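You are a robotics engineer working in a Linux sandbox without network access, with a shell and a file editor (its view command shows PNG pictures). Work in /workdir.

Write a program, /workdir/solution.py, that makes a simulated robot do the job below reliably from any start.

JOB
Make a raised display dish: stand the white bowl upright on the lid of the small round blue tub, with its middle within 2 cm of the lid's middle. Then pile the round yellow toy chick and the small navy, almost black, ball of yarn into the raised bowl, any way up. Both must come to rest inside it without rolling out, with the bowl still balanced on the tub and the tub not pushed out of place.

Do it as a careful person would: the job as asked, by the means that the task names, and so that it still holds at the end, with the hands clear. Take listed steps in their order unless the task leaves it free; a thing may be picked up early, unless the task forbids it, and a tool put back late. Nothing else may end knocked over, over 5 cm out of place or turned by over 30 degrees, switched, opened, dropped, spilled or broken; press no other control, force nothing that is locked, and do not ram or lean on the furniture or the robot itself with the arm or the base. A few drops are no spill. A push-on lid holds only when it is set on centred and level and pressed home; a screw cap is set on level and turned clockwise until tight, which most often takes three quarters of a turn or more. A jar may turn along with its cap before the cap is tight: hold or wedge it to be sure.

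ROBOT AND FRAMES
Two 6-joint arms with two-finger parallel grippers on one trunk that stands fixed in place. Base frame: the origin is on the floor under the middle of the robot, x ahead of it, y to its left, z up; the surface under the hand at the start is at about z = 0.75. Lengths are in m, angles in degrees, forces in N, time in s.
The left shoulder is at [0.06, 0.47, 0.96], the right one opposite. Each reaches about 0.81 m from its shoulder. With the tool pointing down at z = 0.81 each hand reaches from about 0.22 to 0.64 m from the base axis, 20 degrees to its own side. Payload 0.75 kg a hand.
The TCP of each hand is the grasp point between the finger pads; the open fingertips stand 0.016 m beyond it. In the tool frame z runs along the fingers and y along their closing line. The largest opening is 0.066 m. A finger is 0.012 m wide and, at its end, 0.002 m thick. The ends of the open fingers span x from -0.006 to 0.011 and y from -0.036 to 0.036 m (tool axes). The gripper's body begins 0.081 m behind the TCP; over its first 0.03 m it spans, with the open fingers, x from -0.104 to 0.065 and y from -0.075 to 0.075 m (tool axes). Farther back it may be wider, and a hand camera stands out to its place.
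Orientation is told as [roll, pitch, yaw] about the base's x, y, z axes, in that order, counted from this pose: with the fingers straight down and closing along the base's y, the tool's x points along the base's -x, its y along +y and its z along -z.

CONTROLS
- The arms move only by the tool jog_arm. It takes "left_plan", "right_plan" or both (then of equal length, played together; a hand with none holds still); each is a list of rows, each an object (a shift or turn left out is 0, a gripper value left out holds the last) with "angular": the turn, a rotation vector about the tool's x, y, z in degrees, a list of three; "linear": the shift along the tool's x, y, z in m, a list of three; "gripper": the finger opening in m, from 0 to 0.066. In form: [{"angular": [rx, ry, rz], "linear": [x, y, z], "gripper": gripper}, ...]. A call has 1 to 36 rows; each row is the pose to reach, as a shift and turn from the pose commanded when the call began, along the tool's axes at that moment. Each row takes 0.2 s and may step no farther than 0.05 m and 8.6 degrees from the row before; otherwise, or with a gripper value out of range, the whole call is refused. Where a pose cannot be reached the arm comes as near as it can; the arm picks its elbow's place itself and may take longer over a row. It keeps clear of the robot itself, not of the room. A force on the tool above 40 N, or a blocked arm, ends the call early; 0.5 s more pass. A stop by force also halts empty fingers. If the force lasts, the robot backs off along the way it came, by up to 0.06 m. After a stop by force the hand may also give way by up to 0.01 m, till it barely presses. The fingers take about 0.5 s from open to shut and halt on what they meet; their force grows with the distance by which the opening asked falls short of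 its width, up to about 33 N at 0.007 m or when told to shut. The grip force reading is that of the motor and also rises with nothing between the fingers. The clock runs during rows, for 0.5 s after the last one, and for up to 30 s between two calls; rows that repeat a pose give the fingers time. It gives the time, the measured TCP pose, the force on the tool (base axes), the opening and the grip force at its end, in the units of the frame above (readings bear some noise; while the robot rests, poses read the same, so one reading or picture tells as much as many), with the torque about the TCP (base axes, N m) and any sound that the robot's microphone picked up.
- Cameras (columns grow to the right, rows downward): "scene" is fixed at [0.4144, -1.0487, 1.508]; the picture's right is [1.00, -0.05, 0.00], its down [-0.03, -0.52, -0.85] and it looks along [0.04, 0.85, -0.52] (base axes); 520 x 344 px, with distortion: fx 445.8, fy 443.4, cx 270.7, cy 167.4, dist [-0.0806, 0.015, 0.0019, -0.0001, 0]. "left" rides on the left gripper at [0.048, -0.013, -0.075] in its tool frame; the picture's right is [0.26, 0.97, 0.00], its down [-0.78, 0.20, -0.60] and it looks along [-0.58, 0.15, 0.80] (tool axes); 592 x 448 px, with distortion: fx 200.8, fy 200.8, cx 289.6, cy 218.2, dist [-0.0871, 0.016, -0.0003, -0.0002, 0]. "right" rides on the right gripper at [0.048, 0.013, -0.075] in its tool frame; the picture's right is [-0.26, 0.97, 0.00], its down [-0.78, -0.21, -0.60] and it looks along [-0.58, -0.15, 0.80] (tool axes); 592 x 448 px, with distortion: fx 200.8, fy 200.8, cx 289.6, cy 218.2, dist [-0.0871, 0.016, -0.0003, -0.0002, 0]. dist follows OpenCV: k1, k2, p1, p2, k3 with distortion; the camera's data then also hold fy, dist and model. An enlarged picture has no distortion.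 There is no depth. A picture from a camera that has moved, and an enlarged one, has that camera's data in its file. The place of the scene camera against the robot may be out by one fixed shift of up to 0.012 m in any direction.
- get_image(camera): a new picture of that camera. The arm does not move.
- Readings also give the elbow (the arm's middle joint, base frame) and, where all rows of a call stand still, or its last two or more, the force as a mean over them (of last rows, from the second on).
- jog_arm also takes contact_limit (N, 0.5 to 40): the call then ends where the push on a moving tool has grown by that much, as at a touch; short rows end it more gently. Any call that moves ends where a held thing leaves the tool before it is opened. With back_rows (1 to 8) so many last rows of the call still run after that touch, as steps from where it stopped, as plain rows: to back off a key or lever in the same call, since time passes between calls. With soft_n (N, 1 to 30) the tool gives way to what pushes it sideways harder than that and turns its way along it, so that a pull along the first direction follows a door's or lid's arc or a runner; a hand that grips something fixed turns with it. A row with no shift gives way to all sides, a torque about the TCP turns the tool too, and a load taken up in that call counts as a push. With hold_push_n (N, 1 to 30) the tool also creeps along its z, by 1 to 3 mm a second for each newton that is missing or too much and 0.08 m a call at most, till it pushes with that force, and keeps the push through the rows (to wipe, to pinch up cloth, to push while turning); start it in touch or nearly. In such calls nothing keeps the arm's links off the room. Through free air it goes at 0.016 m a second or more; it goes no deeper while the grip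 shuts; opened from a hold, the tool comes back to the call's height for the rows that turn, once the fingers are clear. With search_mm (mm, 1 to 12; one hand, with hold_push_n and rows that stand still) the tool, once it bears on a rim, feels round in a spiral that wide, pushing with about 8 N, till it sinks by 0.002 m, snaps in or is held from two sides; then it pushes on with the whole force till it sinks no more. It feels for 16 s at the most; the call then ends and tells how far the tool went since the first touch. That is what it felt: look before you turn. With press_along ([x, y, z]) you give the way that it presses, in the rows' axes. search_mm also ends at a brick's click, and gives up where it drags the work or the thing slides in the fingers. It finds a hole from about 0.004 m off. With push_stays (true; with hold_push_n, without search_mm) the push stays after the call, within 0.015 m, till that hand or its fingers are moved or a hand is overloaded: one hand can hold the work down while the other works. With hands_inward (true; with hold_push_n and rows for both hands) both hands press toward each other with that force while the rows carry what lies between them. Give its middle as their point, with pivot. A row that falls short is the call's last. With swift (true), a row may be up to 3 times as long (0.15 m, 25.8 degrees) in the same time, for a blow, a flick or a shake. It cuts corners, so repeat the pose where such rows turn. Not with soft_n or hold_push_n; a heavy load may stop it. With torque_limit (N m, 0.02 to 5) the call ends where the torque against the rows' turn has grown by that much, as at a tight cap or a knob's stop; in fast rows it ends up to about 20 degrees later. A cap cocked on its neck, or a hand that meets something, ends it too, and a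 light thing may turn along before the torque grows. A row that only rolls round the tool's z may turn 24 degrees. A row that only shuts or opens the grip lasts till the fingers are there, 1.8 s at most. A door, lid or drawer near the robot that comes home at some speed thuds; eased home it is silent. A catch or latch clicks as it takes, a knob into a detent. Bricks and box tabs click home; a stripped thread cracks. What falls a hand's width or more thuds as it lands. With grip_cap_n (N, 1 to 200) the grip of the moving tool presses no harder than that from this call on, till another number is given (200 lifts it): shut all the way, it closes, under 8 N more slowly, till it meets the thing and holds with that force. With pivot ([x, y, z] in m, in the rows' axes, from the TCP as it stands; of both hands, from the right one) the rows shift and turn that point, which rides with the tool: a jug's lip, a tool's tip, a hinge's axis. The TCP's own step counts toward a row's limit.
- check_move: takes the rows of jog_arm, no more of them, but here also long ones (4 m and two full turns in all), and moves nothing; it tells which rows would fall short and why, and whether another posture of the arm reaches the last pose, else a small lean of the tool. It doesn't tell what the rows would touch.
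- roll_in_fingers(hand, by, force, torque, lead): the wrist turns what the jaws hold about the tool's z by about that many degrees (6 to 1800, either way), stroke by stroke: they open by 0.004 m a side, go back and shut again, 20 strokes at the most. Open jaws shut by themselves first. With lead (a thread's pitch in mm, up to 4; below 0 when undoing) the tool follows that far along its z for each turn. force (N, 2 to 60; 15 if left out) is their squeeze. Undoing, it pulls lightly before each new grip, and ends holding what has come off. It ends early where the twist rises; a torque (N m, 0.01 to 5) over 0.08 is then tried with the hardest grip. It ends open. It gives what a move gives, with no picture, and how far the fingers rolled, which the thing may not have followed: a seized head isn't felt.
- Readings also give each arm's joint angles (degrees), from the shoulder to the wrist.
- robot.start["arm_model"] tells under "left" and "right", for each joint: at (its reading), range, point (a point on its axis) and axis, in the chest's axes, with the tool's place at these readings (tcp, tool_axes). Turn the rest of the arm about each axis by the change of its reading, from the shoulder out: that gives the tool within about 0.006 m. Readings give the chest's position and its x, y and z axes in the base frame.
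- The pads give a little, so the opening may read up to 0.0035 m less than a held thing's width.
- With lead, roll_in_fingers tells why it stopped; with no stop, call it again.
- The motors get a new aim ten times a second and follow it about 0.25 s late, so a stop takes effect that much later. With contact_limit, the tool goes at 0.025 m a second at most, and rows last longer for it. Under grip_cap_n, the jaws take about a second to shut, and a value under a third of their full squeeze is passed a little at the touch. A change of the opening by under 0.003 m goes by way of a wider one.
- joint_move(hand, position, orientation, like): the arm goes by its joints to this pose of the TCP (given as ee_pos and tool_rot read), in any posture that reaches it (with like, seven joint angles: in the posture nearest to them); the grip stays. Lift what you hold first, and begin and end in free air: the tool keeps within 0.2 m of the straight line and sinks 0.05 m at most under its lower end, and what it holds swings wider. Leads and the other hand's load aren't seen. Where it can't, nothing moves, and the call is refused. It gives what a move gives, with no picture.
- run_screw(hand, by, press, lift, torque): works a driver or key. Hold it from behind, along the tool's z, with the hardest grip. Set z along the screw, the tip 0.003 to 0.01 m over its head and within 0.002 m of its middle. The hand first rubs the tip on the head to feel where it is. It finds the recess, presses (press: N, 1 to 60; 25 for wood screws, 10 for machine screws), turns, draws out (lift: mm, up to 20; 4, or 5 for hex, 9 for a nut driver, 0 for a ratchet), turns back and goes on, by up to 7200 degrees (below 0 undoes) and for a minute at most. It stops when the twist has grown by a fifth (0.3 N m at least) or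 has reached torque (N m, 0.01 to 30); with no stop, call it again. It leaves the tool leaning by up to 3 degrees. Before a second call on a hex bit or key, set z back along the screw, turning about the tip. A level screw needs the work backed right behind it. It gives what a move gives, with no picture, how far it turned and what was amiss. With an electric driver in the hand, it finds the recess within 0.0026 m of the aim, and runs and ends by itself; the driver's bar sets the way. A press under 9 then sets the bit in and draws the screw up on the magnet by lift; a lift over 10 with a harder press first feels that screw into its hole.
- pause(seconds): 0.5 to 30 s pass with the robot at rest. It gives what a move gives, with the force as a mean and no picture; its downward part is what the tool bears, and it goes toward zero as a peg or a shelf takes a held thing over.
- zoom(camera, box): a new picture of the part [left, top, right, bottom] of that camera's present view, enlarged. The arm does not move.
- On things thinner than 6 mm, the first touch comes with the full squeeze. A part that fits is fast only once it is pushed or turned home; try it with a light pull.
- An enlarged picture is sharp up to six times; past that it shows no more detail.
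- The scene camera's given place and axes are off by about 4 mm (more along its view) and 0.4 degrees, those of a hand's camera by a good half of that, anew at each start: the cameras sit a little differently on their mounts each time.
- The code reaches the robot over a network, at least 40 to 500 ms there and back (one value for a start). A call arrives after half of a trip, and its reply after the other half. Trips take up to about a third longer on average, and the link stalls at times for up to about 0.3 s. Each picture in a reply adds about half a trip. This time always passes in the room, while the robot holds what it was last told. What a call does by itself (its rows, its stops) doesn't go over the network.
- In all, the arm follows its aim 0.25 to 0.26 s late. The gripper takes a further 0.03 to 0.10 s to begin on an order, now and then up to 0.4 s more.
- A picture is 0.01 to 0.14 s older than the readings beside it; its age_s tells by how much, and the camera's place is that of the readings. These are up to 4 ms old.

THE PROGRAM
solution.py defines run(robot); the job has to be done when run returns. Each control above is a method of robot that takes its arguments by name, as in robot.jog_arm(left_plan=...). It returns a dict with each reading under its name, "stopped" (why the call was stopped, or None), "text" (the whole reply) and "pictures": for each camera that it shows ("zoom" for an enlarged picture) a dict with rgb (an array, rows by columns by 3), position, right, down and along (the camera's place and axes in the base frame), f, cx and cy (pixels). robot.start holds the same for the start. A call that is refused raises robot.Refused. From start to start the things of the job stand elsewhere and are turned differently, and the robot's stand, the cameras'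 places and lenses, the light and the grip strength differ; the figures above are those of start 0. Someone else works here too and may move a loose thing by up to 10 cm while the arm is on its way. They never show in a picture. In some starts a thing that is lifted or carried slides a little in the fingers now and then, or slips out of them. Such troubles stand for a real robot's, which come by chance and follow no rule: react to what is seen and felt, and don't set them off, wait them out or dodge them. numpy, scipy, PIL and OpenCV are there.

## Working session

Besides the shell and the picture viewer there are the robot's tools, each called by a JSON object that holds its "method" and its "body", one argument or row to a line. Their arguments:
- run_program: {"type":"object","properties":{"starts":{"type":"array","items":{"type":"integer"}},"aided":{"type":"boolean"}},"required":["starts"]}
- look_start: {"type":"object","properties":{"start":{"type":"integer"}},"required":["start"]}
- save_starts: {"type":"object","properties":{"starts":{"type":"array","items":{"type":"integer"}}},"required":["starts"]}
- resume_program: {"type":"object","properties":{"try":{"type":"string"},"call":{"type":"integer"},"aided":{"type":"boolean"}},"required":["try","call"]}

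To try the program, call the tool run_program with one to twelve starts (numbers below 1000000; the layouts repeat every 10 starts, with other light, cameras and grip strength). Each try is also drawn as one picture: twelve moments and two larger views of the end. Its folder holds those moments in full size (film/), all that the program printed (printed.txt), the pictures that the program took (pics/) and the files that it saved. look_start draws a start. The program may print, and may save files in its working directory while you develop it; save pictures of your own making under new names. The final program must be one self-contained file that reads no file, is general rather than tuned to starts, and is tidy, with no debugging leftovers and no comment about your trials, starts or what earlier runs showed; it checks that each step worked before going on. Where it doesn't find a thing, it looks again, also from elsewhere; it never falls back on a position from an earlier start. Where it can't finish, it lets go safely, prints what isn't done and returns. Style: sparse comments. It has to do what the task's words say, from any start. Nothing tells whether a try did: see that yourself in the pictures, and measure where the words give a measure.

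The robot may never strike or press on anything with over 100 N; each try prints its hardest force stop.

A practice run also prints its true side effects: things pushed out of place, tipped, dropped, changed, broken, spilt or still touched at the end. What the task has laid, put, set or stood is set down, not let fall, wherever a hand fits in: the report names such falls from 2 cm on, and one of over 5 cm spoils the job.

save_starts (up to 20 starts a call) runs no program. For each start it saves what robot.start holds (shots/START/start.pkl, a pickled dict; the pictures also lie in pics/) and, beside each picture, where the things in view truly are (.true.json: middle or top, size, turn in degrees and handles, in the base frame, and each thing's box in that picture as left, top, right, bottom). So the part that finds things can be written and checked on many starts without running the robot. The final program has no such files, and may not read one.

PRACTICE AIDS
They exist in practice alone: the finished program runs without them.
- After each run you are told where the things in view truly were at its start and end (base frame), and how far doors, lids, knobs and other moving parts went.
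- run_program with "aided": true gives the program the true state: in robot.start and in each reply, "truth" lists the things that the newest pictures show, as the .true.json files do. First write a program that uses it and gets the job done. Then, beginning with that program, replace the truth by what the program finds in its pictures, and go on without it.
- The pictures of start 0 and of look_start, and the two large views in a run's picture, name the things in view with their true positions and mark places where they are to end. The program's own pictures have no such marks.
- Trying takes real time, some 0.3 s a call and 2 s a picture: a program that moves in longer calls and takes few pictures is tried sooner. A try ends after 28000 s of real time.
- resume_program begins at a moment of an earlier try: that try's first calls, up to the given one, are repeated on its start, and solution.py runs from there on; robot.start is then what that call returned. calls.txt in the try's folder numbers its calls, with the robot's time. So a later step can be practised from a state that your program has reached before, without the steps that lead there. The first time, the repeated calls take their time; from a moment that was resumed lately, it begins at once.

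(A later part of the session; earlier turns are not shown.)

```bash
cd /workdir && cat src/d_world.py
```

```text
class World:
    """A Kalman filter over the places of the things and the errors of joints and cameras."""

    SLOT = {"left": slice(0, 9), "right": slice(9, 18), "scene": slice(18, 24),
            "tub": slice(24, 27), "bowl": slice(27, 30), "chick": slice(30, 33), "ball": slice(33, 36)}
    ARM_DOUBT = np.array([0.9, 0.9, 1.3, 2.5, 2.5, 4.0, 0.0015, 0.0015, 0.0015])
    ARM_DRIFT = np.array([0.08, 0.1, 0.15, 0.4, 0.4, 0.6, 0, 0, 0])

    def __init__(self, link, arms):
        self.link, self.arms = link, arms
        self.mean = np.zeros(36)
        self.cov = np.diag(np.r_[self.ARM_DOUBT, self.ARM_DOUBT, [0.006] * 3, [0.3] * 3, [1.0] * 12] ** 2)
        self.known = set()
        self.last_joints = {side: arm.reading() for side, arm in arms.items()}
        self.scene = link.state["pictures"]["scene"]
        for side, arm in arms.items():
            # The joints' errors nearly cancel at the fingertips.
            self.update(self.camera_rows(side, arm.pose()[0])[0], np.zeros(3), 0.006 ** 2 * np.eye(3))

    def __getitem__(self, name):
        return self.mean[self.SLOT[name]].copy()

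    def assume(self, name, centre, doubt, height_doubt):
        slot = self.SLOT[name]
        self.mean[slot] = centre
        self.cov[slot, :] = self.cov[:, slot] = 0
        self.cov[slot, slot] = np.diag([doubt, doubt, height_doubt]) ** 2
        self.known.add(name)

    def drift(self, side, amount):
        self.cov[self.SLOT[side], self.SLOT[side]] += np.diag(amount * self.ARM_DRIFT) ** 2

    def camera_rows(self, camera, point):
        """How a camera's errors shift and turn what it sees at a point."""
        shift, spin = np.zeros((3, 36)), np.zeros((3, 36))
        if camera == "scene":
            axes = np.radians(np.eye(3))
            shift[:, self.SLOT[camera]] = np.c_[np.eye(3), np.cross(axes, point - self.scene["position"]).T]
            spin[:, self.SLOT[camera]] = np.c_[np.zeros((3, 3)), axes]
        else:
            _, tool, points, axes = self.arms[camera].chain(self.arms[camera].joints())
            shift[:, self.SLOT[camera]] = np.c_[np.radians(np.cross(axes, point - points)).T, tool]
            spin[:, self.SLOT[camera]] = np.c_[np.radians(axes).T, np.zeros((3, 3))]
        return -shift, -spin

    def update(self, rows, surprise, noise, gate=np.inf):
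        spread = np.linalg.inv(rows @ self.cov @ rows.T + noise)
        if surprise @ spread @ surprise > gate:
            return False
        gain = self.cov @ rows.T @ spread
        keep = np.eye(36) - gain @ rows
        self.mean = self.mean + gain @ surprise
        self.cov = keep @ self.cov @ keep.T + gain @ noise @ gain.T
        for side, arm in self.arms.items():
            arm.offset = self[side][:6]
        return True

    def view(self, camera, picture):
        error, eye = self[camera], np.array(picture["position"])
        if camera == "scene":
            spin, eye = turn(error[3:]), eye + error[:3]
        else:
            arm = self.arms[camera]
            self.drift(camera, np.clip(np.abs(arm.reading() - self.last_joints[camera]).max() / 25, 0.2, 1.5))
            self.last_joints[camera] = arm.reading()
            (p0, tool0), (p, tool) = arm.forward(arm.reading()), arm.pose()
            spin = tool @ tool0.T
            eye = p + spin @ (eye - p0) + tool @ error[6:]
        picture = {**picture, "position": eye, **{key: spin @ picture[key] for key in ("right", "down", "along")}}
        view = View(picture)
        for arm in self.arms.values():
            for solid in arm.solids(camera):
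                view.hide(*solid)
        view.camera, view.belief = camera, self.mean.copy()
        return view

    def look(self, camera):
        return self.view(camera, self.link.call("get_image", camera=camera)["pictures"][camera])

    def close_up(self, point, half=0.12):
        whole = View(self.scene)
        middle, half = whole.project(point), half * whole.focal[0] / norm(point - whole.eye)
        low, high = (np.clip(middle + sign * half, 0, whole.size).astype(int) for sign in (-1, 1))
        if np.any(high - low < 20):
            return self.look("scene")
        reply = self.link.call("zoom", camera="scene", box=[*low.tolist(), *high.tolist()])
        return self.view("scene", reply["pictures"]["zoom"])

    def absorb(self, view, name, sighting):
        """Takes a sighting in, unless it is too far from where the thing was."""
        shift, spin = self.camera_rows(view.camera, sighting.centre)
        rows = shift.copy()
        rows[:, self.SLOT[name]] = np.eye(3)
        learnt = self.mean - view.belief
        sight, distance = unit(sighting.centre - view.eye), norm(sighting.centre - view.eye)
        across = norm([0.0008, LUMPS[name], 0.4 * distance / view.focal[0]]) / sighting.seen
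        along = distance * (0.3 if view.camera == "scene" else 0.02 if name == "bowl" else 0.05) / sighting.seen
        noise = across ** 2 * np.eye(3) + along ** 2 * np.outer(sight, sight)
        if not self.update(rows, sighting.centre - self[name] - shift @ learnt, noise, gate=20):
            return False
        if name == "bowl" and view.camera != "scene":
            surprise = np.cross(UP, sighting.axis) - spin @ (self.mean - view.belief)
            self.update(spin[:2], surprise[:2], (0.035 / sighting.seen) ** 2 * np.eye(2), gate=9)
        return True

    def sight(self, view, name, reach):
        """Looks for a thing near where it is believed to be."""
        rows = self.camera_rows(view.camera, self[name])[0]
        around = self[name] + rows @ (self.mean - view.belief)
        rows[:, self.SLOT[name]] = np.eye(3)
        doubt = np.sqrt(np.diag(rows @ self.cov @ rows.T))
        height_doubt = doubt[2] if view.camera == "scene" else 0.004 + 2 * doubt[2]
        return view.find(name, around, reach + min(0.05, 2 * doubt[:2].max()), height_doubt, 2.0 if name == "bowl" else 0.05)

    def confirm(self, view, names):
        """Those of the things that the view shows in their places."""
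        confirmed = set()
        for name in HEIGHT:
            if name in names and name in self.known:
                sighting = self.sight(view, name, 0.015)
                if sighting and sighting.seen > 0.45 and self.absorb(view, name, sighting):
                    confirmed.add(name)
        return confirmed

    def follow(self, view, name, reach=0.12):
        """Finds a thing that may have moved; tells how far it has, or None if it is not seen."""
        sighting = self.sight(view, name, reach)
        if sighting is None:
            return None
        if self.absorb(view, name, sighting):
            return 0.0
        before = self[name]
        self.assume(name, before, 0.2, np.sqrt(self.cov[self.SLOT[name], self.SLOT[name]][2, 2]))
        return apart(before, self[name]) if self.absorb(view, name, sighting) else None

    def clearance(self, points, without):
        """The least distance of the points (last but one axis) from table, robot stand and things."""
        gaps = [points[..., 2] - TABLE + 0.008, np.maximum(points[..., 0] - 0.19, points[..., 2] - 0.84)]
        for name in self.known - {without}:
            out, up = apart(points, self[name]), points[..., 2] - self[name][2]
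            if name == "tub":
                gaps.append(np.maximum(out - LID_RADIUS, up))
            elif name == "bowl":
                local = np.stack([out, up + HEIGHT["bowl"]], -1)
                for a, b in zip(BOWL_WALL, BOWL_WALL[1:]):
                    part = np.clip((local - a) @ (b - a) / norm(b - a) ** 2, 0, 1)
                    gaps.append(norm(local - a - part[..., None] * (b - a), axis=-1) - 0.003)
            else:
                gaps.append(np.hypot(out, np.maximum(up, 0)) - RADIUS[name] - 0.003)
        return np.min(gaps, axis=(0, -1))
```

```bash
cd /workdir && cat src/e_job.py; cat my/hooks.py
```

```text
TOYS = ("chick", "ball")
PAD = np.array([0.002, 0.0, 0.001])
RIM_BITE = 0.015
CARRY_HEIGHT = LID + HEIGHT["bowl"] + 0.04
TRAVEL_HEIGHT = 0.96
UNDONE = {"bowl": "the bowl is not centred on the tub's lid", "chick": "the chick is not in the raised bowl",
          "ball": "the ball of yarn is not in the raised bowl"}


class Hold:
    """A thing in a hand: where it was taken from, and its middle and axis in the tool's frame."""

    def __init__(self, arm, name, origin, p, tool):
        self.arm, self.name, self.origin, self.origin_tool = arm, name, origin, tool
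        self.centre, self.axis = self.as_gripped = tool.T @ (origin - p), tool.T @ UP

    def measure(self, view):
        """Finds how far the thing has slid and swung between the pads."""
        p, tool = self.arm.pose()
        fits = []
        for slide, swing in itertools.product(np.arange(0, 0.026, 0.005), (0,) if self.name in TOYS else (0, -8, 8, -18, 18, -30, 30)):
            centre, axis = (tool @ turn([0, swing, 0]) @ part for part in self.as_gripped)
            centre = centre + slide * tool[:, 2]
            spins = np.array([0.7 * tool[:, 0], (4.0 if swing else 1.0) * tool[:, 1], 2.5 * axis])
            shifts = np.diag([0.004 if self.name in TOYS else 0.001, 0.001, 0.004]) @ tool.T
            play = np.block([[shifts, np.zeros((3, 2))], [np.radians(np.cross(spins, centre)), spins[:, :2]]])
            fit = view.refine(self.name, p + centre, axis, play.T @ play, p + centre)
            fits.append((fit.score - (0.05 if swing else 0), fit))
        score, fit = max(fits, key=lambda option: option[0])
        if score > 0.3:
            self.centre, self.axis = tool.T @ (fit.centre - p), tool.T @ fit.axis

    def place(self):
        p, tool = self.arm.pose()
        return p + tool @ self.centre

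    def level_pose(self, centre, like=None):
        """The hand's pose that has the thing upright at centre, and turned as by the tool axes given."""
        tool = self.arm.pose()[1] if like is None else like
        tool = turn(np.degrees(np.cross(tool @ self.axis, UP))) @ tool
        return centre - tool @ self.centre, tool

    def solid(self):
        if self.name in TOYS:
            return self.place()[None], RADIUS[self.name] + 0.006
        axis = self.arm.pose()[1] @ self.axis
        return np.vstack([self.place() + out * ring(axis)[::4] + (up - HEIGHT["bowl"]) * axis for out, up in BOWL_WALL]), 0.008


class Job:
    def __init__(self, robot):
        self.link = Link(robot)
        self.arms = {side: Arm(self.link, side) for side in ("left", "right")}
        self.world = World(self.link, self.arms)
        self.handled = set()
        self.held = None

    def other(self, arm):
        return self.arms["right" if arm.side == "left" else "left"]

    # Finding out how things stand

    def spot(self, view, name):
        """Searches a whole view for a thing, on the table and where the job puts it."""
        world = self.world
        doubts = (0.0002, 0.05) if view.camera == "scene" else (0.012, 2.0 if name == "bowl" else 0.05)
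        options = [(view.find(name, MIDDLE + HEIGHT[name] * UP, 0.6, *doubts), TABLE)]
        if name == "bowl" and "tub" in world.known:
            options = [option for option in options if option[0] and apart(option[0].centre, world["tub"]) > 0.11]
            options.append((view.find(name, world["tub"] + HEIGHT[name] * UP, 0.045, *doubts), LID))
        elif name in TOYS and self.raised("bowl"):
            inside = view.find(name, at_height(world["bowl"], LID + BOWL_FLOOR + HEIGHT[name]), 0.055, *doubts)
            options = [(inside, LID + BOWL_FLOOR)] if inside else options
        options = [option for option in options if option[0] and option[0].centre[0] > 0.2]
        if not options:
            return False
        sighting, foot = max(options, key=lambda option: option[0].score)
        same_level = name in world.known and abs(world[name][2] - HEIGHT[name] - foot) < 0.02
        if same_level and world.absorb(view, name, sighting):
            return True
        may_lie_over = name in TOYS and name in self.handled
        world.assume(name, at_height(sighting.centre, foot + HEIGHT[name]), 0.2, 0.007 if may_lie_over else 0.001)
        return world.absorb(view, name, sighting)

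    def take_stock(self):
        """Finds all things anew: from the scene camera with the arms out of the way, then from the hands."""
        self.park_both()
        view = self.world.look("scene")
        covered = "tub" in self.world.known and self.spot(view, "bowl") and self.raised("bowl")
        for name in TOYS if covered else HEIGHT:
            if not self.spot(view, name) and not self.search(name):
                self.world.known.discard(name)

    def search(self, name):
        places = [self.world[thing] for thing in dict.fromkeys((name, "tub")) if thing in self.world.known]
        for place in places + [np.array([x, y, TABLE]) for y in (0.25, 0.01, -0.25) for x in (0.36, 0.56)]:
            arm = self.arms["left" if place[1] > -0.03 else "right"]
            self.park(self.other(arm))
            view = self.peer(arm, place, 80)
            if self.spot(view, name):
                return True
            if name == "tub" and name in self.world.known and self.spot(view, "bowl") and self.raised("bowl"):
                return True
        return False

    def peer(self, arm, place, elevation):
        """A view of a place from an empty hand, from about that many degrees above the level."""
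        outward, options = azimuth(place - arm.shoulder), []
        for rise, swing, distance in itertools.product(range(25, 81, 5), range(-45, 46, 15), (0.26, 0.3, 0.36)):
            tool = aimed(outward + swing, 75 - rise, 0)
            eye = place + distance * (np.sin(np.radians(rise)) * UP - np.cos(np.radians(rise)) * heading(outward + swing))
            p = eye - tool @ arm.lens
            if p[2] > 0.97 or p[2] > 0.92 and apart(p, place) > 0.17:
                options.append((abs(rise - elevation) / 10 + abs(swing) / 30 + 10 * distance, p, tool))
        self.travel(arm, *self.needed(self.cheapest(arm, options, OPEN), "no view can be had")[1:])
        return self.world.look(arm.side)

    def raised(self, name):
        return name in self.world.known and self.world[name][2] - HEIGHT[name] > LID - 0.02

    def done(self, name):
        if name == "bowl":
            return self.raised(name) and apart(self.world[name], self.world["tub"]) < 0.014
        return self.raised("bowl") and self.raised(name) and apart(self.world[name], self.world["bowl"]) < 0.065

    def seat(self):
        return at_height(self.world["tub"], LID + HEIGHT["bowl"])

    # Getting about

    def rise(self, arm, height=TRAVEL_HEIGHT):
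        p, tool = arm.pose()
        if p[2] < height - 0.015:
            arm.move(*self.overhead(arm, at_height(p, height), tool))

    @staticmethod
    def overhead(arm, p, tool):
        """The pose, leaning out or in as far as is needed to reach it."""
        outward = np.cross(unit(at_height(p - arm.shoulder, 0)), UP)
        for lean in sorted(range(-30, 50, 3), key=abs):
            leaning = turn(lean * outward) @ tool
            if arm.stretch(p, leaning) < arm.REACH - 0.005 and arm.strain(p, leaning) < 2:
                return p, leaning
        return p, tool

    def park(self, arm):
        p = np.array([0.15, 0.2 * arm.sign, 1.0])
        if norm(arm.pose()[0] - p) > 0.03:
            self.rise(arm)
            arm.move(p, aimed(azimuth(p - arm.shoulder), 0, 0), 0.2)

    def park_both(self):
        for arm in self.arms.values():
            self.park(arm)

    def travel(self, arm, p, tool, height=TRAVEL_HEIGHT):
        if apart(arm.pose()[0], p) > 0.03 or norm(rotvec(tool @ arm.pose()[1].T)) > 15:
            self.rise(arm, height)
            if p[2] < height - 0.015:
                arm.move(*self.overhead(arm, at_height(p, height), tool))
        arm.move(p, tool)

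    def withdraw(self, arm, height):
        p, tool = arm.pose()
        if p[2] < height:
            arm.move(*self.overhead(arm, p + (height - p[2]) * tool[:, 2] / tool[2, 2], tool), 0.08)

    # Choosing poses

    @staticmethod
    def needed(plan, complaint):
        if plan is None:
            raise Setback(complaint)
        return plan

    def cheapest(self, arm, options, width, without=None, lift=0.01):
        """The best of (cost, position, axes) that the hand can enter along its fingers and lift from."""
        hand, rated = np.vstack(arm.hand_parts(width)), []
        for cost, p, tool in options:
            stretch = max(arm.stretch(p, tool), arm.stretch(p - 0.05 * tool[:, 2], tool), arm.stretch(p + lift * UP, tool))
            if stretch < arm.REACH:
                rated.append((cost + 50 * max(0, stretch - 0.565), p, tool))
        best = None
        for cost, p, tool in sorted(rated, key=lambda option: option[0]):
            if best and cost >= best[0]:
                break
            points = p + hand @ tool.T
            # Beyond the working range there may be furniture.
            cost += 15 * max(0, norm(points[:, :2], axis=1).max() - 0.64)
            gap = np.inf
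            for back, up in ((0, 0), (0.025, 0), (0.05, 0), (0.075, 0), (0.1, 0), (0.1, 0.04), (0.1, 0.08)):
                if gap > 0.004:
                    gap = min(gap, self.world.clearance(points - back * tool[:, 2] + up * UP, without) - 0.1 * back)
            cost += 200 * max(0, 0.014 - gap)
            if gap > 0.004 and (best is None or cost < best[0]):
                cost += max(arm.strain(p, tool), arm.strain(p + lift * UP, tool))
                best = (cost, p, tool) if cost < (best[0] if best else np.inf) else best
        return best

    @staticmethod
    def rim_grip(arm, centre, bearing):
        tool = aimed(bearing, WALL_LEAN, 90 * arm.sign)
        return centre - RIM_RADIUS * heading(bearing) + tool @ [-PAD[0], 0, RIM_BITE], tool

    def plan_grip(self, arm, name, centre):
        outward = azimuth(centre - arm.shoulder)
        if name == "bowl":
            options = [(abs(swing) / 60, *self.rim_grip(arm, centre, outward + swing)) for swing in range(-180, 180, 15)]
            return self.cheapest(arm, options, OPEN, name, CARRY_HEIGHT + 0.02 - centre[2])
        tools = [(lean / 30 + abs(roll + swing) / 90 + abs(swing) / 200, aimed(outward + swing, lean, roll))
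                 for lean in range(0, 61, 10) for swing in (range(-150, 181, 30) if lean else [0]) for roll in range(-90, 91, 15)]
        return self.cheapest(arm, [(cost, self.off_table(centre - tool @ PAD), tool) for cost, tool in tools], OPEN, name)

    def plan_lay(self, arm, name, hold=PAD):
        """Where in the bowl to let go of a toy that sits at hold in the hand."""
        bowl = self.world["bowl"]
        outward = azimuth(bowl - arm.shoulder)
        others = [other for other in TOYS if other != name and self.done(other)]
        wish = bowl if others else bowl + 0.018 * heading(outward)
        tools = [(lean / 40 + abs(roll) / 120, aimed(outward, lean, roll)) for lean in range(0, 56, 5) for roll in range(-90, 91, 15)]
        options = []
        for out, bearing in [(0, 0), *itertools.product((0.009, 0.018, 0.026, 0.033, 0.04), range(0, 360, 30))]:
            floor = LID + BOWL_FLOOR + 0.4 * max(0, out - 0.018)
            spot = at_height(bowl, floor + HEIGHT[name] + 0.004) + out * heading(outward + bearing)
            for other in others:
                room = (RADIUS[name] + RADIUS[other] + 0.005) ** 2 - apart(spot, self.world[other]) ** 2
                if room > 0:
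                    spot[2] = max(spot[2], self.world[other][2] + np.sqrt(room))
            for extra in (0, 0.006):
                fall = spot[2] + extra - floor - HEIGHT[name]
                options += [(cost + 40 * apart(spot, wish) + 150 * fall, spot + extra * UP - tool @ hold, tool) for cost, tool in tools]
        return self.cheapest(arm, options, self.release_width(name), name)

    def plan_relay(self, name):
        """A free place on the table where either hand can get at a thing."""
        world, places = self.world, []
        for x, y in itertools.product(np.arange(0.29, 0.44, 0.035), np.arange(-0.08, 0.09, 0.04)):
            place = np.array([x, y, TABLE + HEIGHT[name]])
            room = min(apart(place, world[other]) - RADIUS.get(other, RIM_RADIUS) for other in world.known - {name})
            room -= RADIUS.get(name, RIM_RADIUS)
            if room > 0.01:
                places.append((max(apart(place, arm.shoulder) for arm in self.arms.values()) + 2 * max(0, 0.09 - room), place))
        for _, place in sorted(places, key=lambda option: option[0])[:8]:
            if all(self.plan_grip(arm, name, place) for arm in self.arms.values()):
                return place
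        return None

    @staticmethod
    def off_table(p):
        return at_height(p, max(p[2], TABLE + 0.021))

    @staticmethod
    def release_width(name):
        return min(OPEN, 2 * RADIUS[name] + 0.018) if name in TOYS else 0.036

    # Handling

    def watch(self, arm, name):
        """Checks from the hand that the thing is still where the hand is heading."""
        view = self.world.look(arm.side)
        self.world.confirm(view, self.world.known - {name})
        moved = self.world.follow(view, name)
        if moved is None:
            raise Setback(f"the {name} is not where it was")
        return moved < 0.012

    def pick(self, arm, name):
        world = self.world
        for _ in range(5):
            _, p, tool = self.needed(self.plan_grip(arm, name, world[name]), f"the {arm.side} hand cannot get at the {name}")
            grip = p - world[name]
            self.travel(arm, *self.overhead(arm, p - 0.1 * tool[:, 2], tool))
            if arm.width() < OPEN - 0.003:
                arm.fingers(OPEN)
            if self.close_in(arm, name, grip, tool):
                break
            self.withdraw(arm, world[name][2] + 0.07)
        else:
            raise Setback(f"the {name} does not stay in place")
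        self.handled.add(name)
        self.held = Hold(arm, name, world[name], world[name] + grip, tool)
        arm.fingers(0.0, rows=4)
        self.check_grip()
        if name in TOYS:
            self.withdraw(arm, arm.pose()[0][2] + 0.04)
        else:
            arm.move(*self.held.level_pose(at_height(world[name], CARRY_HEIGHT)), 0.08)
            world.drift(arm.side, 1)

    def close_in(self, arm, name, grip, tool):
        for back in (0.055, 0.0):
            if not self.watch(arm, name):
                return False
            arm.settle(self.off_table(self.world[name] + grip) - back * tool[:, 2], tool, within=0.004 if back else 0.003)
        if not self.watch(arm, name):
            return False
        goal = self.off_table(self.world[name] + grip)
        if norm(arm.pose()[0] - goal) > 0.004:
            arm.settle(goal, tool)
        return True

    def check_grip(self):
        name = self.held.name
        if self.held.arm.width() < (0.02 if name in TOYS else 0.0006):
            self.held = None
            raise Setback(f"the {name} is not in the hand")

    def measure_hold(self):
        hold = self.held
        view = self.world.look(hold.arm.side)
        self.check_grip()
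        hold.measure(view)
        view.hide(*hold.solid())
        self.world.confirm(view, self.world.known - {hold.name})

    def let_go(self, rest_height):
        hold, self.held = self.held, None
        self.world.assume(hold.name, at_height(hold.place(), rest_height), *((0.03, 0.007) if hold.name in TOYS else (0.01, 0.001)))
        hold.arm.fingers(self.release_width(hold.name), rows=4)
        self.withdraw(hold.arm, hold.arm.pose()[0][2] + 0.07)
        self.world.drift(hold.arm.side, 1)
        return self.world.look(hold.arm.side)

    def carry_bowl(self, place, like):
        hold = self.held
        for _ in range(3):
            self.measure_hold()
            if hold.place()[2] > CARRY_HEIGHT - 0.008:
                break
            hold.arm.move(*hold.level_pose(at_height(hold.place(), CARRY_HEIGHT)), 0.08)
        hold.arm.move(*hold.level_pose(at_height(place, CARRY_HEIGHT), like), 0.1)

    def lower_bowl(self, place):
        hold = self.held
        for _ in range(4):
            self.measure_hold()
            if apart(hold.place(), place) < 0.005 and hold.place()[2] < place[2] + 0.022:
                break
            hold.arm.move(*hold.level_pose(place + 0.015 * UP), 0.05)
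        hold.arm.move(*hold.level_pose(place - 0.002 * UP), 0.025, touching=True)
        return self.let_go(place[2])

    def set_on_table(self, place, tool):
        hold = self.held
        if hold.name == "bowl":
            if apart(hold.place(), place) > 0.02:
                self.carry_bowl(place, tool)
            return self.lower_bowl(place)
        p = place + 0.002 * UP - tool @ hold.centre
        self.travel(hold.arm, p - 0.05 * tool[:, 2], tool)
        self.measure_hold()
        hold.arm.move(self.off_table(place + 0.002 * UP - tool @ hold.centre), tool, 0.04, touching=True)
        return self.let_go(place[2])

    # The steps of the job

    def bring(self, name):
        """Takes a thing to its place, or to where the other hand can, if that is much better placed for it."""
        world, arms = self.world, self.arms.values()
        grips = {arm: self.plan_grip(arm, name, world[name]) for arm in arms}
        ends = {arm: self.plan_lay(arm, name) if name in TOYS else self.plan_grip(arm, name, self.seat()) for arm in arms}
        ways = [(grips[giver][0] + ends[taker][0] + (0 if giver is taker else 3.0), giver, taker)
                for giver in arms for taker in arms if grips[giver] and ends[taker]]
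        for _, giver, taker in sorted(ways, key=lambda way: way[0]):
            place = None if giver is taker else self.plan_relay(name)
            if giver is taker or place is not None:
                break
        else:
            raise Setback(f"no arm can bring the {name} to its place")
        if place is None and name == "bowl":
            return self.raise_bowl(giver)
        self.park(self.other(giver))
        self.pick(giver, name)
        if place is None:
            view = self.lay()
        else:
            view = self.set_on_table(at_height(place, min(place[2], world[name][2])), self.plan_grip(giver, name, place)[2])
        world.confirm(view, world.known - {name})
        self.needed(world.follow(view, name, 0.06), f"the {name} is not seen where it was put")

    def raise_bowl(self, arm):
        world, watcher = self.world, self.other(arm)
        world.confirm(self.peer(watcher, world["tub"], 25), world.known)
        self.pick(arm, "bowl")
        for _ in range(3):
            self.carry_bowl(world["tub"], self.needed(self.plan_grip(arm, "bowl", self.seat()), "the tub is out of reach")[2])
            view = world.look(watcher.side)
            view.hide(*self.held.solid())
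            if self.needed(world.follow(view, "tub"), "the tub is not seen under the bowl") < 0.012:
                break
        else:
            raise Setback("the tub does not stay in place")
        seen = world.confirm(self.lower_bowl(self.seat()), ["bowl"])
        self.park(arm)
        if not seen | world.confirm(world.close_up(world["bowl"] - 0.03 * UP), ["bowl"]):
            raise Setback("the bowl did not stay on the lid")

    def lay(self):
        world, hold, arm = self.world, self.held, self.held.arm
        self.measure_hold()
        for _ in range(3):
            planned_for = hold.centre
            _, p, tool = self.needed(self.plan_lay(arm, hold.name, hold.centre), "the hand does not fit into the bowl")
            spot = p - world["bowl"]
            above = world["bowl"][2] + 0.06
            self.travel(arm, *self.overhead(arm, p + (above - p[2]) * tool[:, 2] / tool[2, 2], tool), above)
            self.measure_hold()
            if norm(hold.centre - planned_for) < 0.005:
                break
        arm.settle(world["bowl"] + spot - 0.025 * tool[:, 2], tool, within=0.004)
        arm.move(world["bowl"] + spot, tool, 0.03, touching=True)
        return self.let_go(LID + BOWL_FLOOR + HEIGHT[hold.name])

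    def free_hands(self):
        """Sets down what a hand still holds, and draws both hands back."""
        for _ in range(3):
            try:
                if self.held:
                    self.check_grip()
                    self.set_on_table(self.held.origin, self.held.origin_tool)
                for arm in self.arms.values():
                    self.withdraw(arm, min(arm.pose()[0][2] + 0.06, 0.92))
                return self.park_both()
            except Setback as setback:
                print(f"While clearing the hands: {setback}")

    def work(self):
        """Does the job; returns the parts of it that are left."""
        world, pictures = self.world, self.link.state["pictures"]
        view = world.view("scene", pictures["scene"])
        unsure = not all([self.spot(view, name) for name in HEIGHT])
        for side in self.arms:
            world.confirm(world.view(side, pictures[side]), world.known)
        for _ in range(16):
            try:
                if unsure:
                    self.take_stock()
                left = [name for name in UNDONE if not self.done(name)]
                if not left and unsure:
                    return left
                unsure = not left
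                if left:
                    if not world.known >= {"tub", "bowl", left[0]}:
                        raise Setback("not found: " + ", ".join(sorted(set(HEIGHT) - world.known)))
                    self.bring(left[0])
            except Setback as setback:
                print(f"Setback: {setback}")
                unsure = True
                self.free_hands()
        self.free_hands()
        return [name for name in UNDONE if not self.done(name)]


def run(robot):
    left = Job(robot).work()
    print("Not done: " + "; ".join(UNDONE[name] for name in left) if left else "Done.")


import pickle,sys,time,traceback
np.set_printoptions(precision=4,suppress=True,linewidth=200)
class D:
    log=[];sb=0;best=0;truth={};out=None;job=None;views=[]
def say(*a): print(*a,file=D.out,flush=True)
def mm(v): return '['+' '.join('%.0f'%x for x in np.array(v)*1000)+']'
def dg(v): return '['+' '.join('%.1f'%x for x in v)+']'
def tp(n):
    t=[v for k,v in D.truth.items() if k.endswith(n)]
    if not t:return None
    return np.array(t[0]['centre'])+UP*{'bowl':.0293,'tub':.038,'chick':.006,'ball':0.0005}[n],t[0].get('tilt')
def where():
    f=sys._getframe(2);o=[]
    while f:
        if isinstance(f.f_locals.get('self'),Job) and f.f_code.co_name not in('work','<listcomp>','mh','lg'):o.append(f.f_code.co_name)
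        f=f.f_back
    return '/'.join(o[:2][::-1])
_call=Link.call
def call(self,control,**kw):
    r=_call(self,control,**kw)
    for x in r.get('truth') or []:D.truth[x['name']]=x
    D.log.append(dict(name=control,kw=kw,res=r,truth=dict(D.truth),state={k:v for k,v in self.state.items() if k!='pictures'}))
    extra=[l for l in r['text'].split('\n') if not l.startswith(('left','right','chest','clock'))]
    if control=='jog_arm' and (extra or r['stopped']):say('  !!',len(D.log)-1,r['stopped'],extra)
    return r
Link.call=call
_move=Arm.move
def move(self,p,tool=None,*a,**k):
    w=where()
    try:_move(self,p,tool,*a,**k)
    finally:
        q,Q=self.pose();s=self.link.state;h=self.side
        say(len(D.log)-1,'MOVE',w,h[0],s['clock'],mm(q),'err',mm(q-p),'lean %.0f'%np.degrees(np.arccos(-Q[2,2])),'F',dg(s[h+'_ft_force']),'w',s[h+'_width'])
Arm.move=move
_fing=Arm.fingers
def fing(self,*a,**k):
    _fing(self,*a,**k);s=self.link.state;h=self.side
    say(len(D.log)-1,'GRIP',h[0],s['clock'],mm(self.pose()[0]),a,'w',s[h+'_width'],s[h+'_grasp_force'],'F',dg(s[h+'_ft_force']))
Arm.fingers=fing
_view=World.view
def view(self,camera,picture):
    v=_view(self,camera,picture);v.n=len(D.log)-1;v.dbg=picture['rgb'].copy();D.last=v;D.best=0
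    v.dbg[...,2]=np.where(v.clear<.5,np.minimum(v.dbg[...,2].astype(int)+40,255),v.dbg[...,2])
    D.views.append((v.n,camera,v.dbg));say(v.n,'LOOK',where(),camera)
    D.log[-1].setdefault('world',dict(mean=self.mean.copy(),cov=self.cov.copy(),known=set(self.known)))
    return v
World.view=view
_abs=World.absorb
def absorb(self,view,name,s,*a,**k):
    b=self[name];ok=_abs(self,view,name,s,*a,**k);t=tp(name)
    for q in view.project(outline(name,s.centre,s.axis,view.eye)[0])[::3]:cv2.circle(view.dbg,q.round().astype(int).tolist(),1,(0,255,0) if ok else (255,0,0),-1)
    say('     ',name,'ok' if ok else 'REJ','%.2f %.2f'%(s.score,s.seen),'inn',mm(s.centre-b),'->',mm(self[name]),dg(np.degrees(s.axis[:2])) if name=='bowl' else '',*(('TRUE err',mm(self[name]-t[0]),'tilt',t[1]) if t else ()))
    return ok
World.absorb=absorb
_mh=Job.measure_hold
def mh(self,*a,**k):
    r=_mh(self,*a,**k);h=self.held;p,T=h.arm.pose();t=tp(h.name);c=p+T@h.centre
    v=D.last
    for q in v.project(outline(h.name,c,T@h.axis,v.eye)[0])[::3]:cv2.circle(v.dbg,q.round().astype(int).tolist(),1,(255,255,0),-1)
    D.log[-1]['hold']=(h.name,h.centre,h.axis)
    say('      HOLD',h.name,'%.2f'%D.best,mm(h.centre),dg(np.degrees(h.axis[:2])),'tilt',dg(np.degrees((T@h.axis)[:2])),'at',mm(c),*(('TRUE err',mm(c-t[0]),'tilt',t[1]) if t else ()))
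    return r
Job.measure_hold=mh
_rt=View.rate
def rt(self,name,*a):
    s=_rt(self,name,*a)
    if D.job.held and name==D.job.held.name:D.best=max(D.best,s.score)
    return s
View.rate=rt
_lg=Job.let_go
def lg(self,*a,**k):
    n=self.held.name;b=tp(n);r=_lg(self,*a,**k);t=tp(n)
    if t:say('      LET GO',n,'true shift',mm(t[0]-b[0]),'tilt',b[1],t[1],'to tub',mm(t[0]-tp('tub')[0]),'tub',mm(tp('tub')[0]))
    return r
Job.let_go=lg
_si=Setback.__init__
def si(self,*a):
    _si(self,*a);say('  SETBACK',*a);D.sb+=1
    if D.sb>6:raise SystemError('too many setbacks')
Setback.__init__=si
_ji=Job.__init__
def ji(self,robot):
    _ji(self,robot);D.job=self
Job.__init__=ji
_run=run
def run(robot):
    D.out=open('trace.txt','w')
    for x in robot.start.get('truth') or []:D.truth[x['name']]=x
    D.log.append(dict(name='start',res=robot.start,truth=dict(D.truth),state={k:v for k,v in robot.start.items() if k!='pictures'}))
    try:_run(robot)
    finally:
        w=D.job.world
        say('END',{n:mm(w[n]) for n in w.known},dg(w['left'][:6]),dg(w['right'][:6]),mm(w['scene'][:3]),'cpu %.0f'%time.process_time())
        import os;os.makedirs('dbg',exist_ok=True)
        for n,c,im in D.views:cv2.imwrite(f'dbg_{n:03d}_{c}.jpg',im[...,::-1])
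        pickle.dump(D.log,open('log.pkl','wb'))
```

```bash
cd /workdir && ls runs | tail -5 && grep -n "ball" runs/011_start0/trace.txt | cut -c1-170 | tail -30; ls runs/011_start0
```

```text
010_start3
010_start6
011_start0
011_start3
011_start6
5:      ball ok 1.00 1.00 inn [0 0 -0] -> [440 153 772]  TRUE err [-1 -11 -0] tilt 45
9:      ball ok 1.00 1.00 inn [6 11 -3] -> [443 166 772]  TRUE err [2 2 -0] tilt 45
21:      ball ok 1.00 1.00 inn [2 8 -5] -> [442 163 772]  TRUE err [1 -1 -0] tilt 45
26:      ball ok 1.00 1.00 inn [1 6 -3] -> [441 163 772]  TRUE err [-0 -1 -0] tilt 45
31:      ball ok 1.00 1.00 inn [1 10 -2] -> [441 163 772]  TRUE err [-0 -1 -1] tilt 45
93:      ball ok 1.00 1.00 inn [-2 -0 0] -> [442 162 772]  TRUE err [1 -2 -1] tilt 45
96:      ball ok 1.00 1.00 inn [-0 -0 1] -> [442 162 772]  TRUE err [1 -2 -1] tilt 45
99:      ball ok 0.96 0.88 inn [-0 -0 2] -> [442 162 772]  TRUE err [1 -2 -1] tilt 45
103:      HOLD ball 0.70 [-1 -0 9] [0.0 0.0] tilt [-0.1 0.2] at [445 161 804] TRUE err [5 -1 -7] tilt 45
109:      HOLD ball 0.71 [-1 -0 9] [0.0 0.1] tilt [-29.8 27.7] at [550 19 933] TRUE err [8 -6 -3] tilt 64
115:      LET GO ball true shift [4 -5 -26] tilt 63 59 to tub [27 -30 33] tub [558 14 818]
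118:      ball ok 0.67 1.00 inn [-7 1 4] -> [584 -18 850]  TRUE err [-1 -2 -1] tilt 59
125:      ball ok 0.73 1.00 inn [-1 1 2] -> [583 -18 851]  TRUE err [-2 -2 -1] tilt 59
126:END {'tub': '[557 12 818]', 'chick': '[555 11 855]', 'bowl': '[560 9 877]', 'ball': '[583 -18 851]'} [-0.0 0.1 -0.2 1.0 -0.3 2.2] [-0.8 0.3 0.4 1.6 -0.1 -3.1] [0 2 2]
calls.txt
dbg
dbg_000_left.jpg
dbg_000_right.jpg
dbg_000_scene.jpg
dbg_003_left.jpg
dbg_006_right.jpg
dbg_008_right.jpg
dbg_010_right.jpg
dbg_013_right.jpg
dbg_015_left.jpg
dbg_016_right.jpg
dbg_018_right.jpg
dbg_022_right.jpg
dbg_025_scene.jpg
dbg_029_left.jpg
dbg_031_left.jpg
dbg_033_left.jpg
dbg_036_left.jpg
dbg_039_left.jpg
dbg_044_left.jpg
dbg_049_left.jpg
dbg_051_left.jpg
dbg_053_left.jpg
dbg_056_left.jpg
dbg_059_left.jpg
dbg_064_left.jpg
dbg_066_scene.jpg
dbg_068_left.jpg
film
film.png
log.pkl
pics
printed.txt
solution.py
trace.txt
```

{"method": "run_program", "body": {
  "starts": [1,2,4,5,7,8,9],
  "aided": true
}}

```text
start 1: the program ran to its end; ended at 134 s after 76 calls; force stops 0; side effects: none; picture: runs/012_start1/film.png
truly, at the start (base frame, m): white bowl middle [0.445, -0.206, 0.781], turned -8.0 degrees; blue tub lid middle [0.356, 0.105, 0.814], turned 53.0 degrees; yellow toy chick middle [0.43, 0.227, 0.774], turned -94.0 degrees; navy yarn ball middle [0.298, 0.273, 0.772], turned 99.0 degrees; blue tub middle [0.356, 0.105, 0.78], turned 53.0 degrees
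truly, at the end (base frame, m): white bowl middle [0.353, 0.104, 0.849], turned 50.0 degrees; blue tub lid middle [0.356, 0.105, 0.814], turned 53.0 degrees; yellow toy chick middle [0.357, 0.096, 0.85], turned -29.0 degrees; navy yarn ball middle [0.333, 0.133, 0.85], turned 28.0 degrees; blue tub middle [0.356, 0.105, 0.78], turned 53.0 degrees
truly, parts that move: trolley wheel turns from 0 (shut) to 360 (open) degrees: 0 at the start, 0 to 0 on the way, 0 at the end; trolley wheel turns from 0 (shut) to 360 (open) degrees: 0 at the start, 0 to 0 on the way, 0 at the end; trolley castor turns from 0 (shut) to 360 (open) degrees: 0 at the start, 0 to 0 on the way, 0 at the end; trolley castor turns from 0 (shut) to 360 (open) degrees: 0 at the start, 0 to 0 on the way, 0 at the end; trolley castor turns from 0 (shut) to 360 (open) degrees: 0 at the start, 0 to 0 on the way, 0 at the end; trolley wheel turns from 0 (shut) to 360 (open) degrees: 0 at the start, 0 to 0 on the way, 0 at the end
Done.

start 2: the program ran to its end; ended at 134 s after 70 calls; force stops 0; side effects: navy yarn ball was let fall 4 cm into its place; picture: runs/012_start2/film.png
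truly, at the start (base frame, m): white bowl middle [0.55, -0.274, 0.781], turned -178.0 degrees; blue tub lid middle [0.583, 0.005, 0.814], turned -21.0 degrees; yellow toy chick middle [0.64, 0.189, 0.774], turned 16.0 degrees; navy yarn ball middle [0.456, 0.065, 0.772], turned -127.0 degrees; blue tub middle [0.583, 0.005, 0.78], turned -21.0 degrees; top white drawer unit drawer middle [0.519, -0.22, 0.639], slid to 0.0 (shut 0.0, open 0.475)
truly, at the end (base frame, m): white bowl middle [0.579, 0.0, 0.849], turned -125.0 degrees; blue tub lid middle [0.583, 0.004, 0.814], turned -21.0 degrees; yellow toy chick middle [0.586, -0.002, 0.85], turned 5.0 degrees; navy yarn ball middle [0.543, -0.008, 0.849], turned -149.0 degrees
truly, parts that move: top white drawer unit drawer slides from 0 (shut) to 475 (open) mm: 0 at the start, 0 to 0 on the way, 0 at the end; trolley castor turns from 0 (shut) to 360 (open) degrees: 0 at the start, 0 to 0 on the way, 0 at the end; trolley wheel turns from 0 (shut) to 360 (open) degrees: 0 at the start, 0 to 0 on the way, 0 at the end; trolley castor turns from 0 (shut) to 360 (open) degrees: 0 at the start, 0 to 0 on the way, 0 at the end; trolley wheel turns from 0 (shut) to 360 (open) degrees: 0 at the start, 0 to 0 on the way, 0 at the end; trolley castor turns from 0 (shut) to 360 (open) degrees: 0 at the start, 0 to 0 on the way, 0 at the end; trolley wheel turns from 0 (shut) to 360 (open) degrees: 0 at the start, 0 to 0 on the way, 0 at the end; trolley wheel turns from 0 (shut) to 360 (open) degrees: 0 at the start, 0 to 0 on the way, 0 at the end
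Done.

start 4: the program ran to its end; ended at 175 s after 91 calls; force stops 0; side effects: none; picture: runs/012_start4/film.png
truly, at the start (base frame, m): white bowl middle [0.394, -0.25, 0.781], turned -110.0 degrees; blue tub lid middle [0.44, -0.013, 0.814], turned -88.0 degrees; yellow toy chick middle [0.413, 0.316, 0.774], turned 16.0 degrees; navy yarn ball middle [0.306, 0.229, 0.772], turned 123.0 degrees; blue tub middle [0.44, -0.013, 0.78], turned -88.0 degrees; purple toy tulip middle [0.541, 0.001, 0.767], turned -86.0 degrees
truly, at the end (base frame, m): white bowl middle [0.438, -0.018, 0.849], turned -42.0 degrees; yellow toy chick middle [0.457, -0.038, 0.846], turned -50.0 degrees; navy yarn ball middle [0.419, 0.004, 0.847], turned 125.0 degrees; blue tub middle [0.441, -0.013, 0.78], turned -87.0 degrees
truly, parts that move: trolley castor turns from 0 (shut) to 360 (open) degrees: 0 at the start, -7.7 to 0 on the way, -7.7 at the end; trolley wheel turns from 0 (shut) to 360 (open) degrees: 0 at the start, -53.3 to 0 on the way, -53.3 at the end; trolley castor turns from 0 (shut) to 360 (open) degrees: 0 at the start, 0 to 0 on the way, 0 at the end; trolley wheel turns from 0 (shut) to 360 (open) degrees: 0 at the start, 0 to 0 on the way, 0 at the end; trolley castor turns from 0 (shut) to 360 (open) degrees: 0 at the start, 0 to 0 on the way, 0 at the end; trolley wheel turns from 0 (shut) to 360 (open) degrees: 0 at the start, 0 to 0 on the way, 0 at the end; trolley castor turns from 0 (shut) to 360 (open) degrees: 0.5 at the start, 0.5 to 0.5 on the way, 0.5 at the end; trolley wheel turns from 0 (shut) to 360 (open) degrees: -23 at the start, -23 to -23 on the way, -23 at the end
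Setback: the left arm was stopped: stopped in row 8 (left hand): the held thing left the tool; the commanded pose is now the measured one
While clearing the hands: the chick is not in the hand
Done.

start 5: the program ran to its end; ended at 142 s after 68 calls; force stops 0; side effects: navy yarn ball was let fall 3 cm into its place; picture: runs/012_start5/film.png
truly, at the start (base frame, m): white bowl middle [0.324, -0.327, 0.781], turned 0.0 degrees; blue tub lid middle [0.562, -0.035, 0.814], turned -107.0 degrees; yellow toy chick middle [0.572, 0.138, 0.774], turned 74.0 degrees; navy yarn ball middle [0.334, 0.187, 0.772], turned 145.0 degrees; blue tub middle [0.562, -0.035, 0.78], turned -107.0 degrees; purple toy tulip middle [0.69, -0.062, 0.767], turned -86.0 degrees
truly, at the end (base frame, m): white bowl middle [0.555, -0.041, 0.849], turned 106.0 degrees; yellow toy chick middle [0.551, -0.061, 0.85], turned 79.0 degrees; navy yarn ball middle [0.533, -0.019, 0.848], turned 140.0 degrees
truly, parts that move: trolley castor turns from 0 (shut) to 360 (open) degrees: 0 at the start, 0 to 0 on the way, 0 at the end; trolley wheel turns from 0 (shut) to 360 (open) degrees: 0 at the start, 0 to 0 on the way, 0 at the end; top white drawer unit drawer slides from 0 (shut) to 475 (open) mm: 0 at the start, 0 to 0 on the way, 0 at the end; second white drawer unit drawer slides from 0 (shut) to 475 (open) mm: -0 at the start, -0 to -0 on the way, -0 at the end; trolley wheel turns from 0 (shut) to 360 (open) degrees: 0 at the start, 0 to 0 on the way, 0 at the end; trolley wheel turns from 0 (shut) to 360 (open) degrees: 0 at the start, 0 to 0 on the way, 0 at the end
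Done.

start 7: the program ran to its end; ended at 181 s after 97 calls; force stops 0; side effects: none; picture: runs/012_start7/film.png
truly, at the start (base frame, m): white bowl middle [0.44, -0.387, 0.781], turned 175.0 degrees; blue tub lid middle [0.503, -0.122, 0.814], turned -177.0 degrees; yellow toy chick middle [0.559, 0.116, 0.774], turned -44.0 degrees; navy yarn ball middle [0.366, -0.05, 0.772], turned 143.0 degrees; blue tub middle [0.503, -0.122, 0.78], turned -177.0 degrees
truly, at the end (base frame, m): white bowl middle [0.492, -0.125, 0.849], turned -112.0 degrees; blue tub lid middle [0.504, -0.121, 0.814], turned -177.0 degrees; yellow toy chick middle [0.506, -0.112, 0.853], turned -102.0 degrees; navy yarn ball middle [0.477, -0.144, 0.85], turned 58.0 degrees; blue tub middle [0.504, -0.121, 0.78], turned -177.0 degrees; purple toy tulip middle [0.69, -0.175, 0.767], turned -86.0 degrees
truly, parts that move: trolley wheel turns from 0 (shut) to 360 (open) degrees: 0 at the start, 0 to 0 on the way, 0 at the end; trolley castor turns from 0 (shut) to 360 (open) degrees: 0 at the start, 0 to 0 on the way, 0 at the end
Done.

start 8: the program ran to its end; ended at 129 s after 74 calls; force stops 0; side effects: none; picture: runs/012_start8/film.png
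truly, at the start (base frame, m): white bowl middle [0.393, -0.26, 0.781], turned -141.0 degrees; blue tub lid middle [0.399, -0.046, 0.814], turned -93.0 degrees; yellow toy chick middle [0.361, 0.272, 0.774], turned -156.0 degrees; navy yarn ball middle [0.333, 0.119, 0.772], turned -154.0 degrees; blue tub middle [0.399, -0.046, 0.78], turned -93.0 degrees; purple toy tulip middle [0.545, -0.049, 0.767], turned -86.0 degrees
truly, at the end (base frame, m): white bowl middle [0.401, -0.051, 0.849], turned -64.0 degrees; yellow toy chick middle [0.41, -0.069, 0.853], turned -174.0 degrees; navy yarn ball middle [0.385, -0.03, 0.847], turned -169.0 degrees; blue tub middle [0.399, -0.045, 0.78], turned -95.0 degrees
truly, parts that move: trolley castor turns from 0 (shut) to 360 (open) degrees: 0 at the start, 0 to 0 on the way, 0 at the end; trolley wheel turns from 0 (shut) to 360 (open) degrees: 0 at the start, 0 to 0 on the way, 0 at the end; trolley castor turns from 0 (shut) to 360 (open) degrees: 0 at the start, 0 to 0 on the way, 0 at the end; trolley wheel turns from 0 (shut) to 360 (open) degrees: 0 at the start, 0 to 0 on the way, 0 at the end; trolley castor turns from 0 (shut) to 360 (open) degrees: 0 at the start, 0 to 0 on the way, 0 at the end; trolley wheel turns from 0 (shut) to 360 (open) degrees: 0 at the start, 0 to 0 on the way, 0 at the end
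Done.

start 9: the program ran to its end; ended at 186 s after 91 calls; force stops 0; side effects: none; picture: runs/012_start9/film.png
truly, at the start (base frame, m): white bowl middle [0.538, -0.232, 0.781], turned -14.0 degrees; blue tub lid middle [0.566, -0.049, 0.814], turned 151.0 degrees; yellow toy chick middle [0.443, 0.114, 0.774], turned -142.0 degrees; navy yarn ball middle [0.384, 0.055, 0.772], turned -135.0 degrees; blue tub middle [0.566, -0.049, 0.78], turned 151.0 degrees; top white drawer unit drawer middle [0.519, -0.17, 0.639], slid to 0.0 (shut 0.0, open 0.475)
truly, at the end (base frame, m): white bowl middle [0.56, -0.054, 0.849], turned 28.0 degrees; blue tub lid middle [0.566, -0.049, 0.814], turned 151.0 degrees; yellow toy chick middle [0.579, -0.039, 0.853], turned 131.0 degrees; navy yarn ball middle [0.537, -0.075, 0.848], turned -147.0 degrees
truly, parts that move: top white drawer unit drawer slides from 0 (shut) to 475 (open) mm: 0 at the start, 0 to 0 on the way, 0 at the end; trolley castor turns from 0 (shut) to 360 (open) degrees: 0 at the start, 0 to 0 on the way, 0 at the end; trolley wheel turns from 0 (shut) to 360 (open) degrees: 0 at the start, 0 to 0 on the way, 0 at the end; second white drawer unit drawer slides from 0 (shut) to 475 (open) mm: -0 at the start, -0 to -0 on the way, -0 at the end; right white cupboard door turns from 0 (shut) to 108 (open) degrees: 0 at the start, 0 to 0 on the way, 0 at the end
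Done.
```

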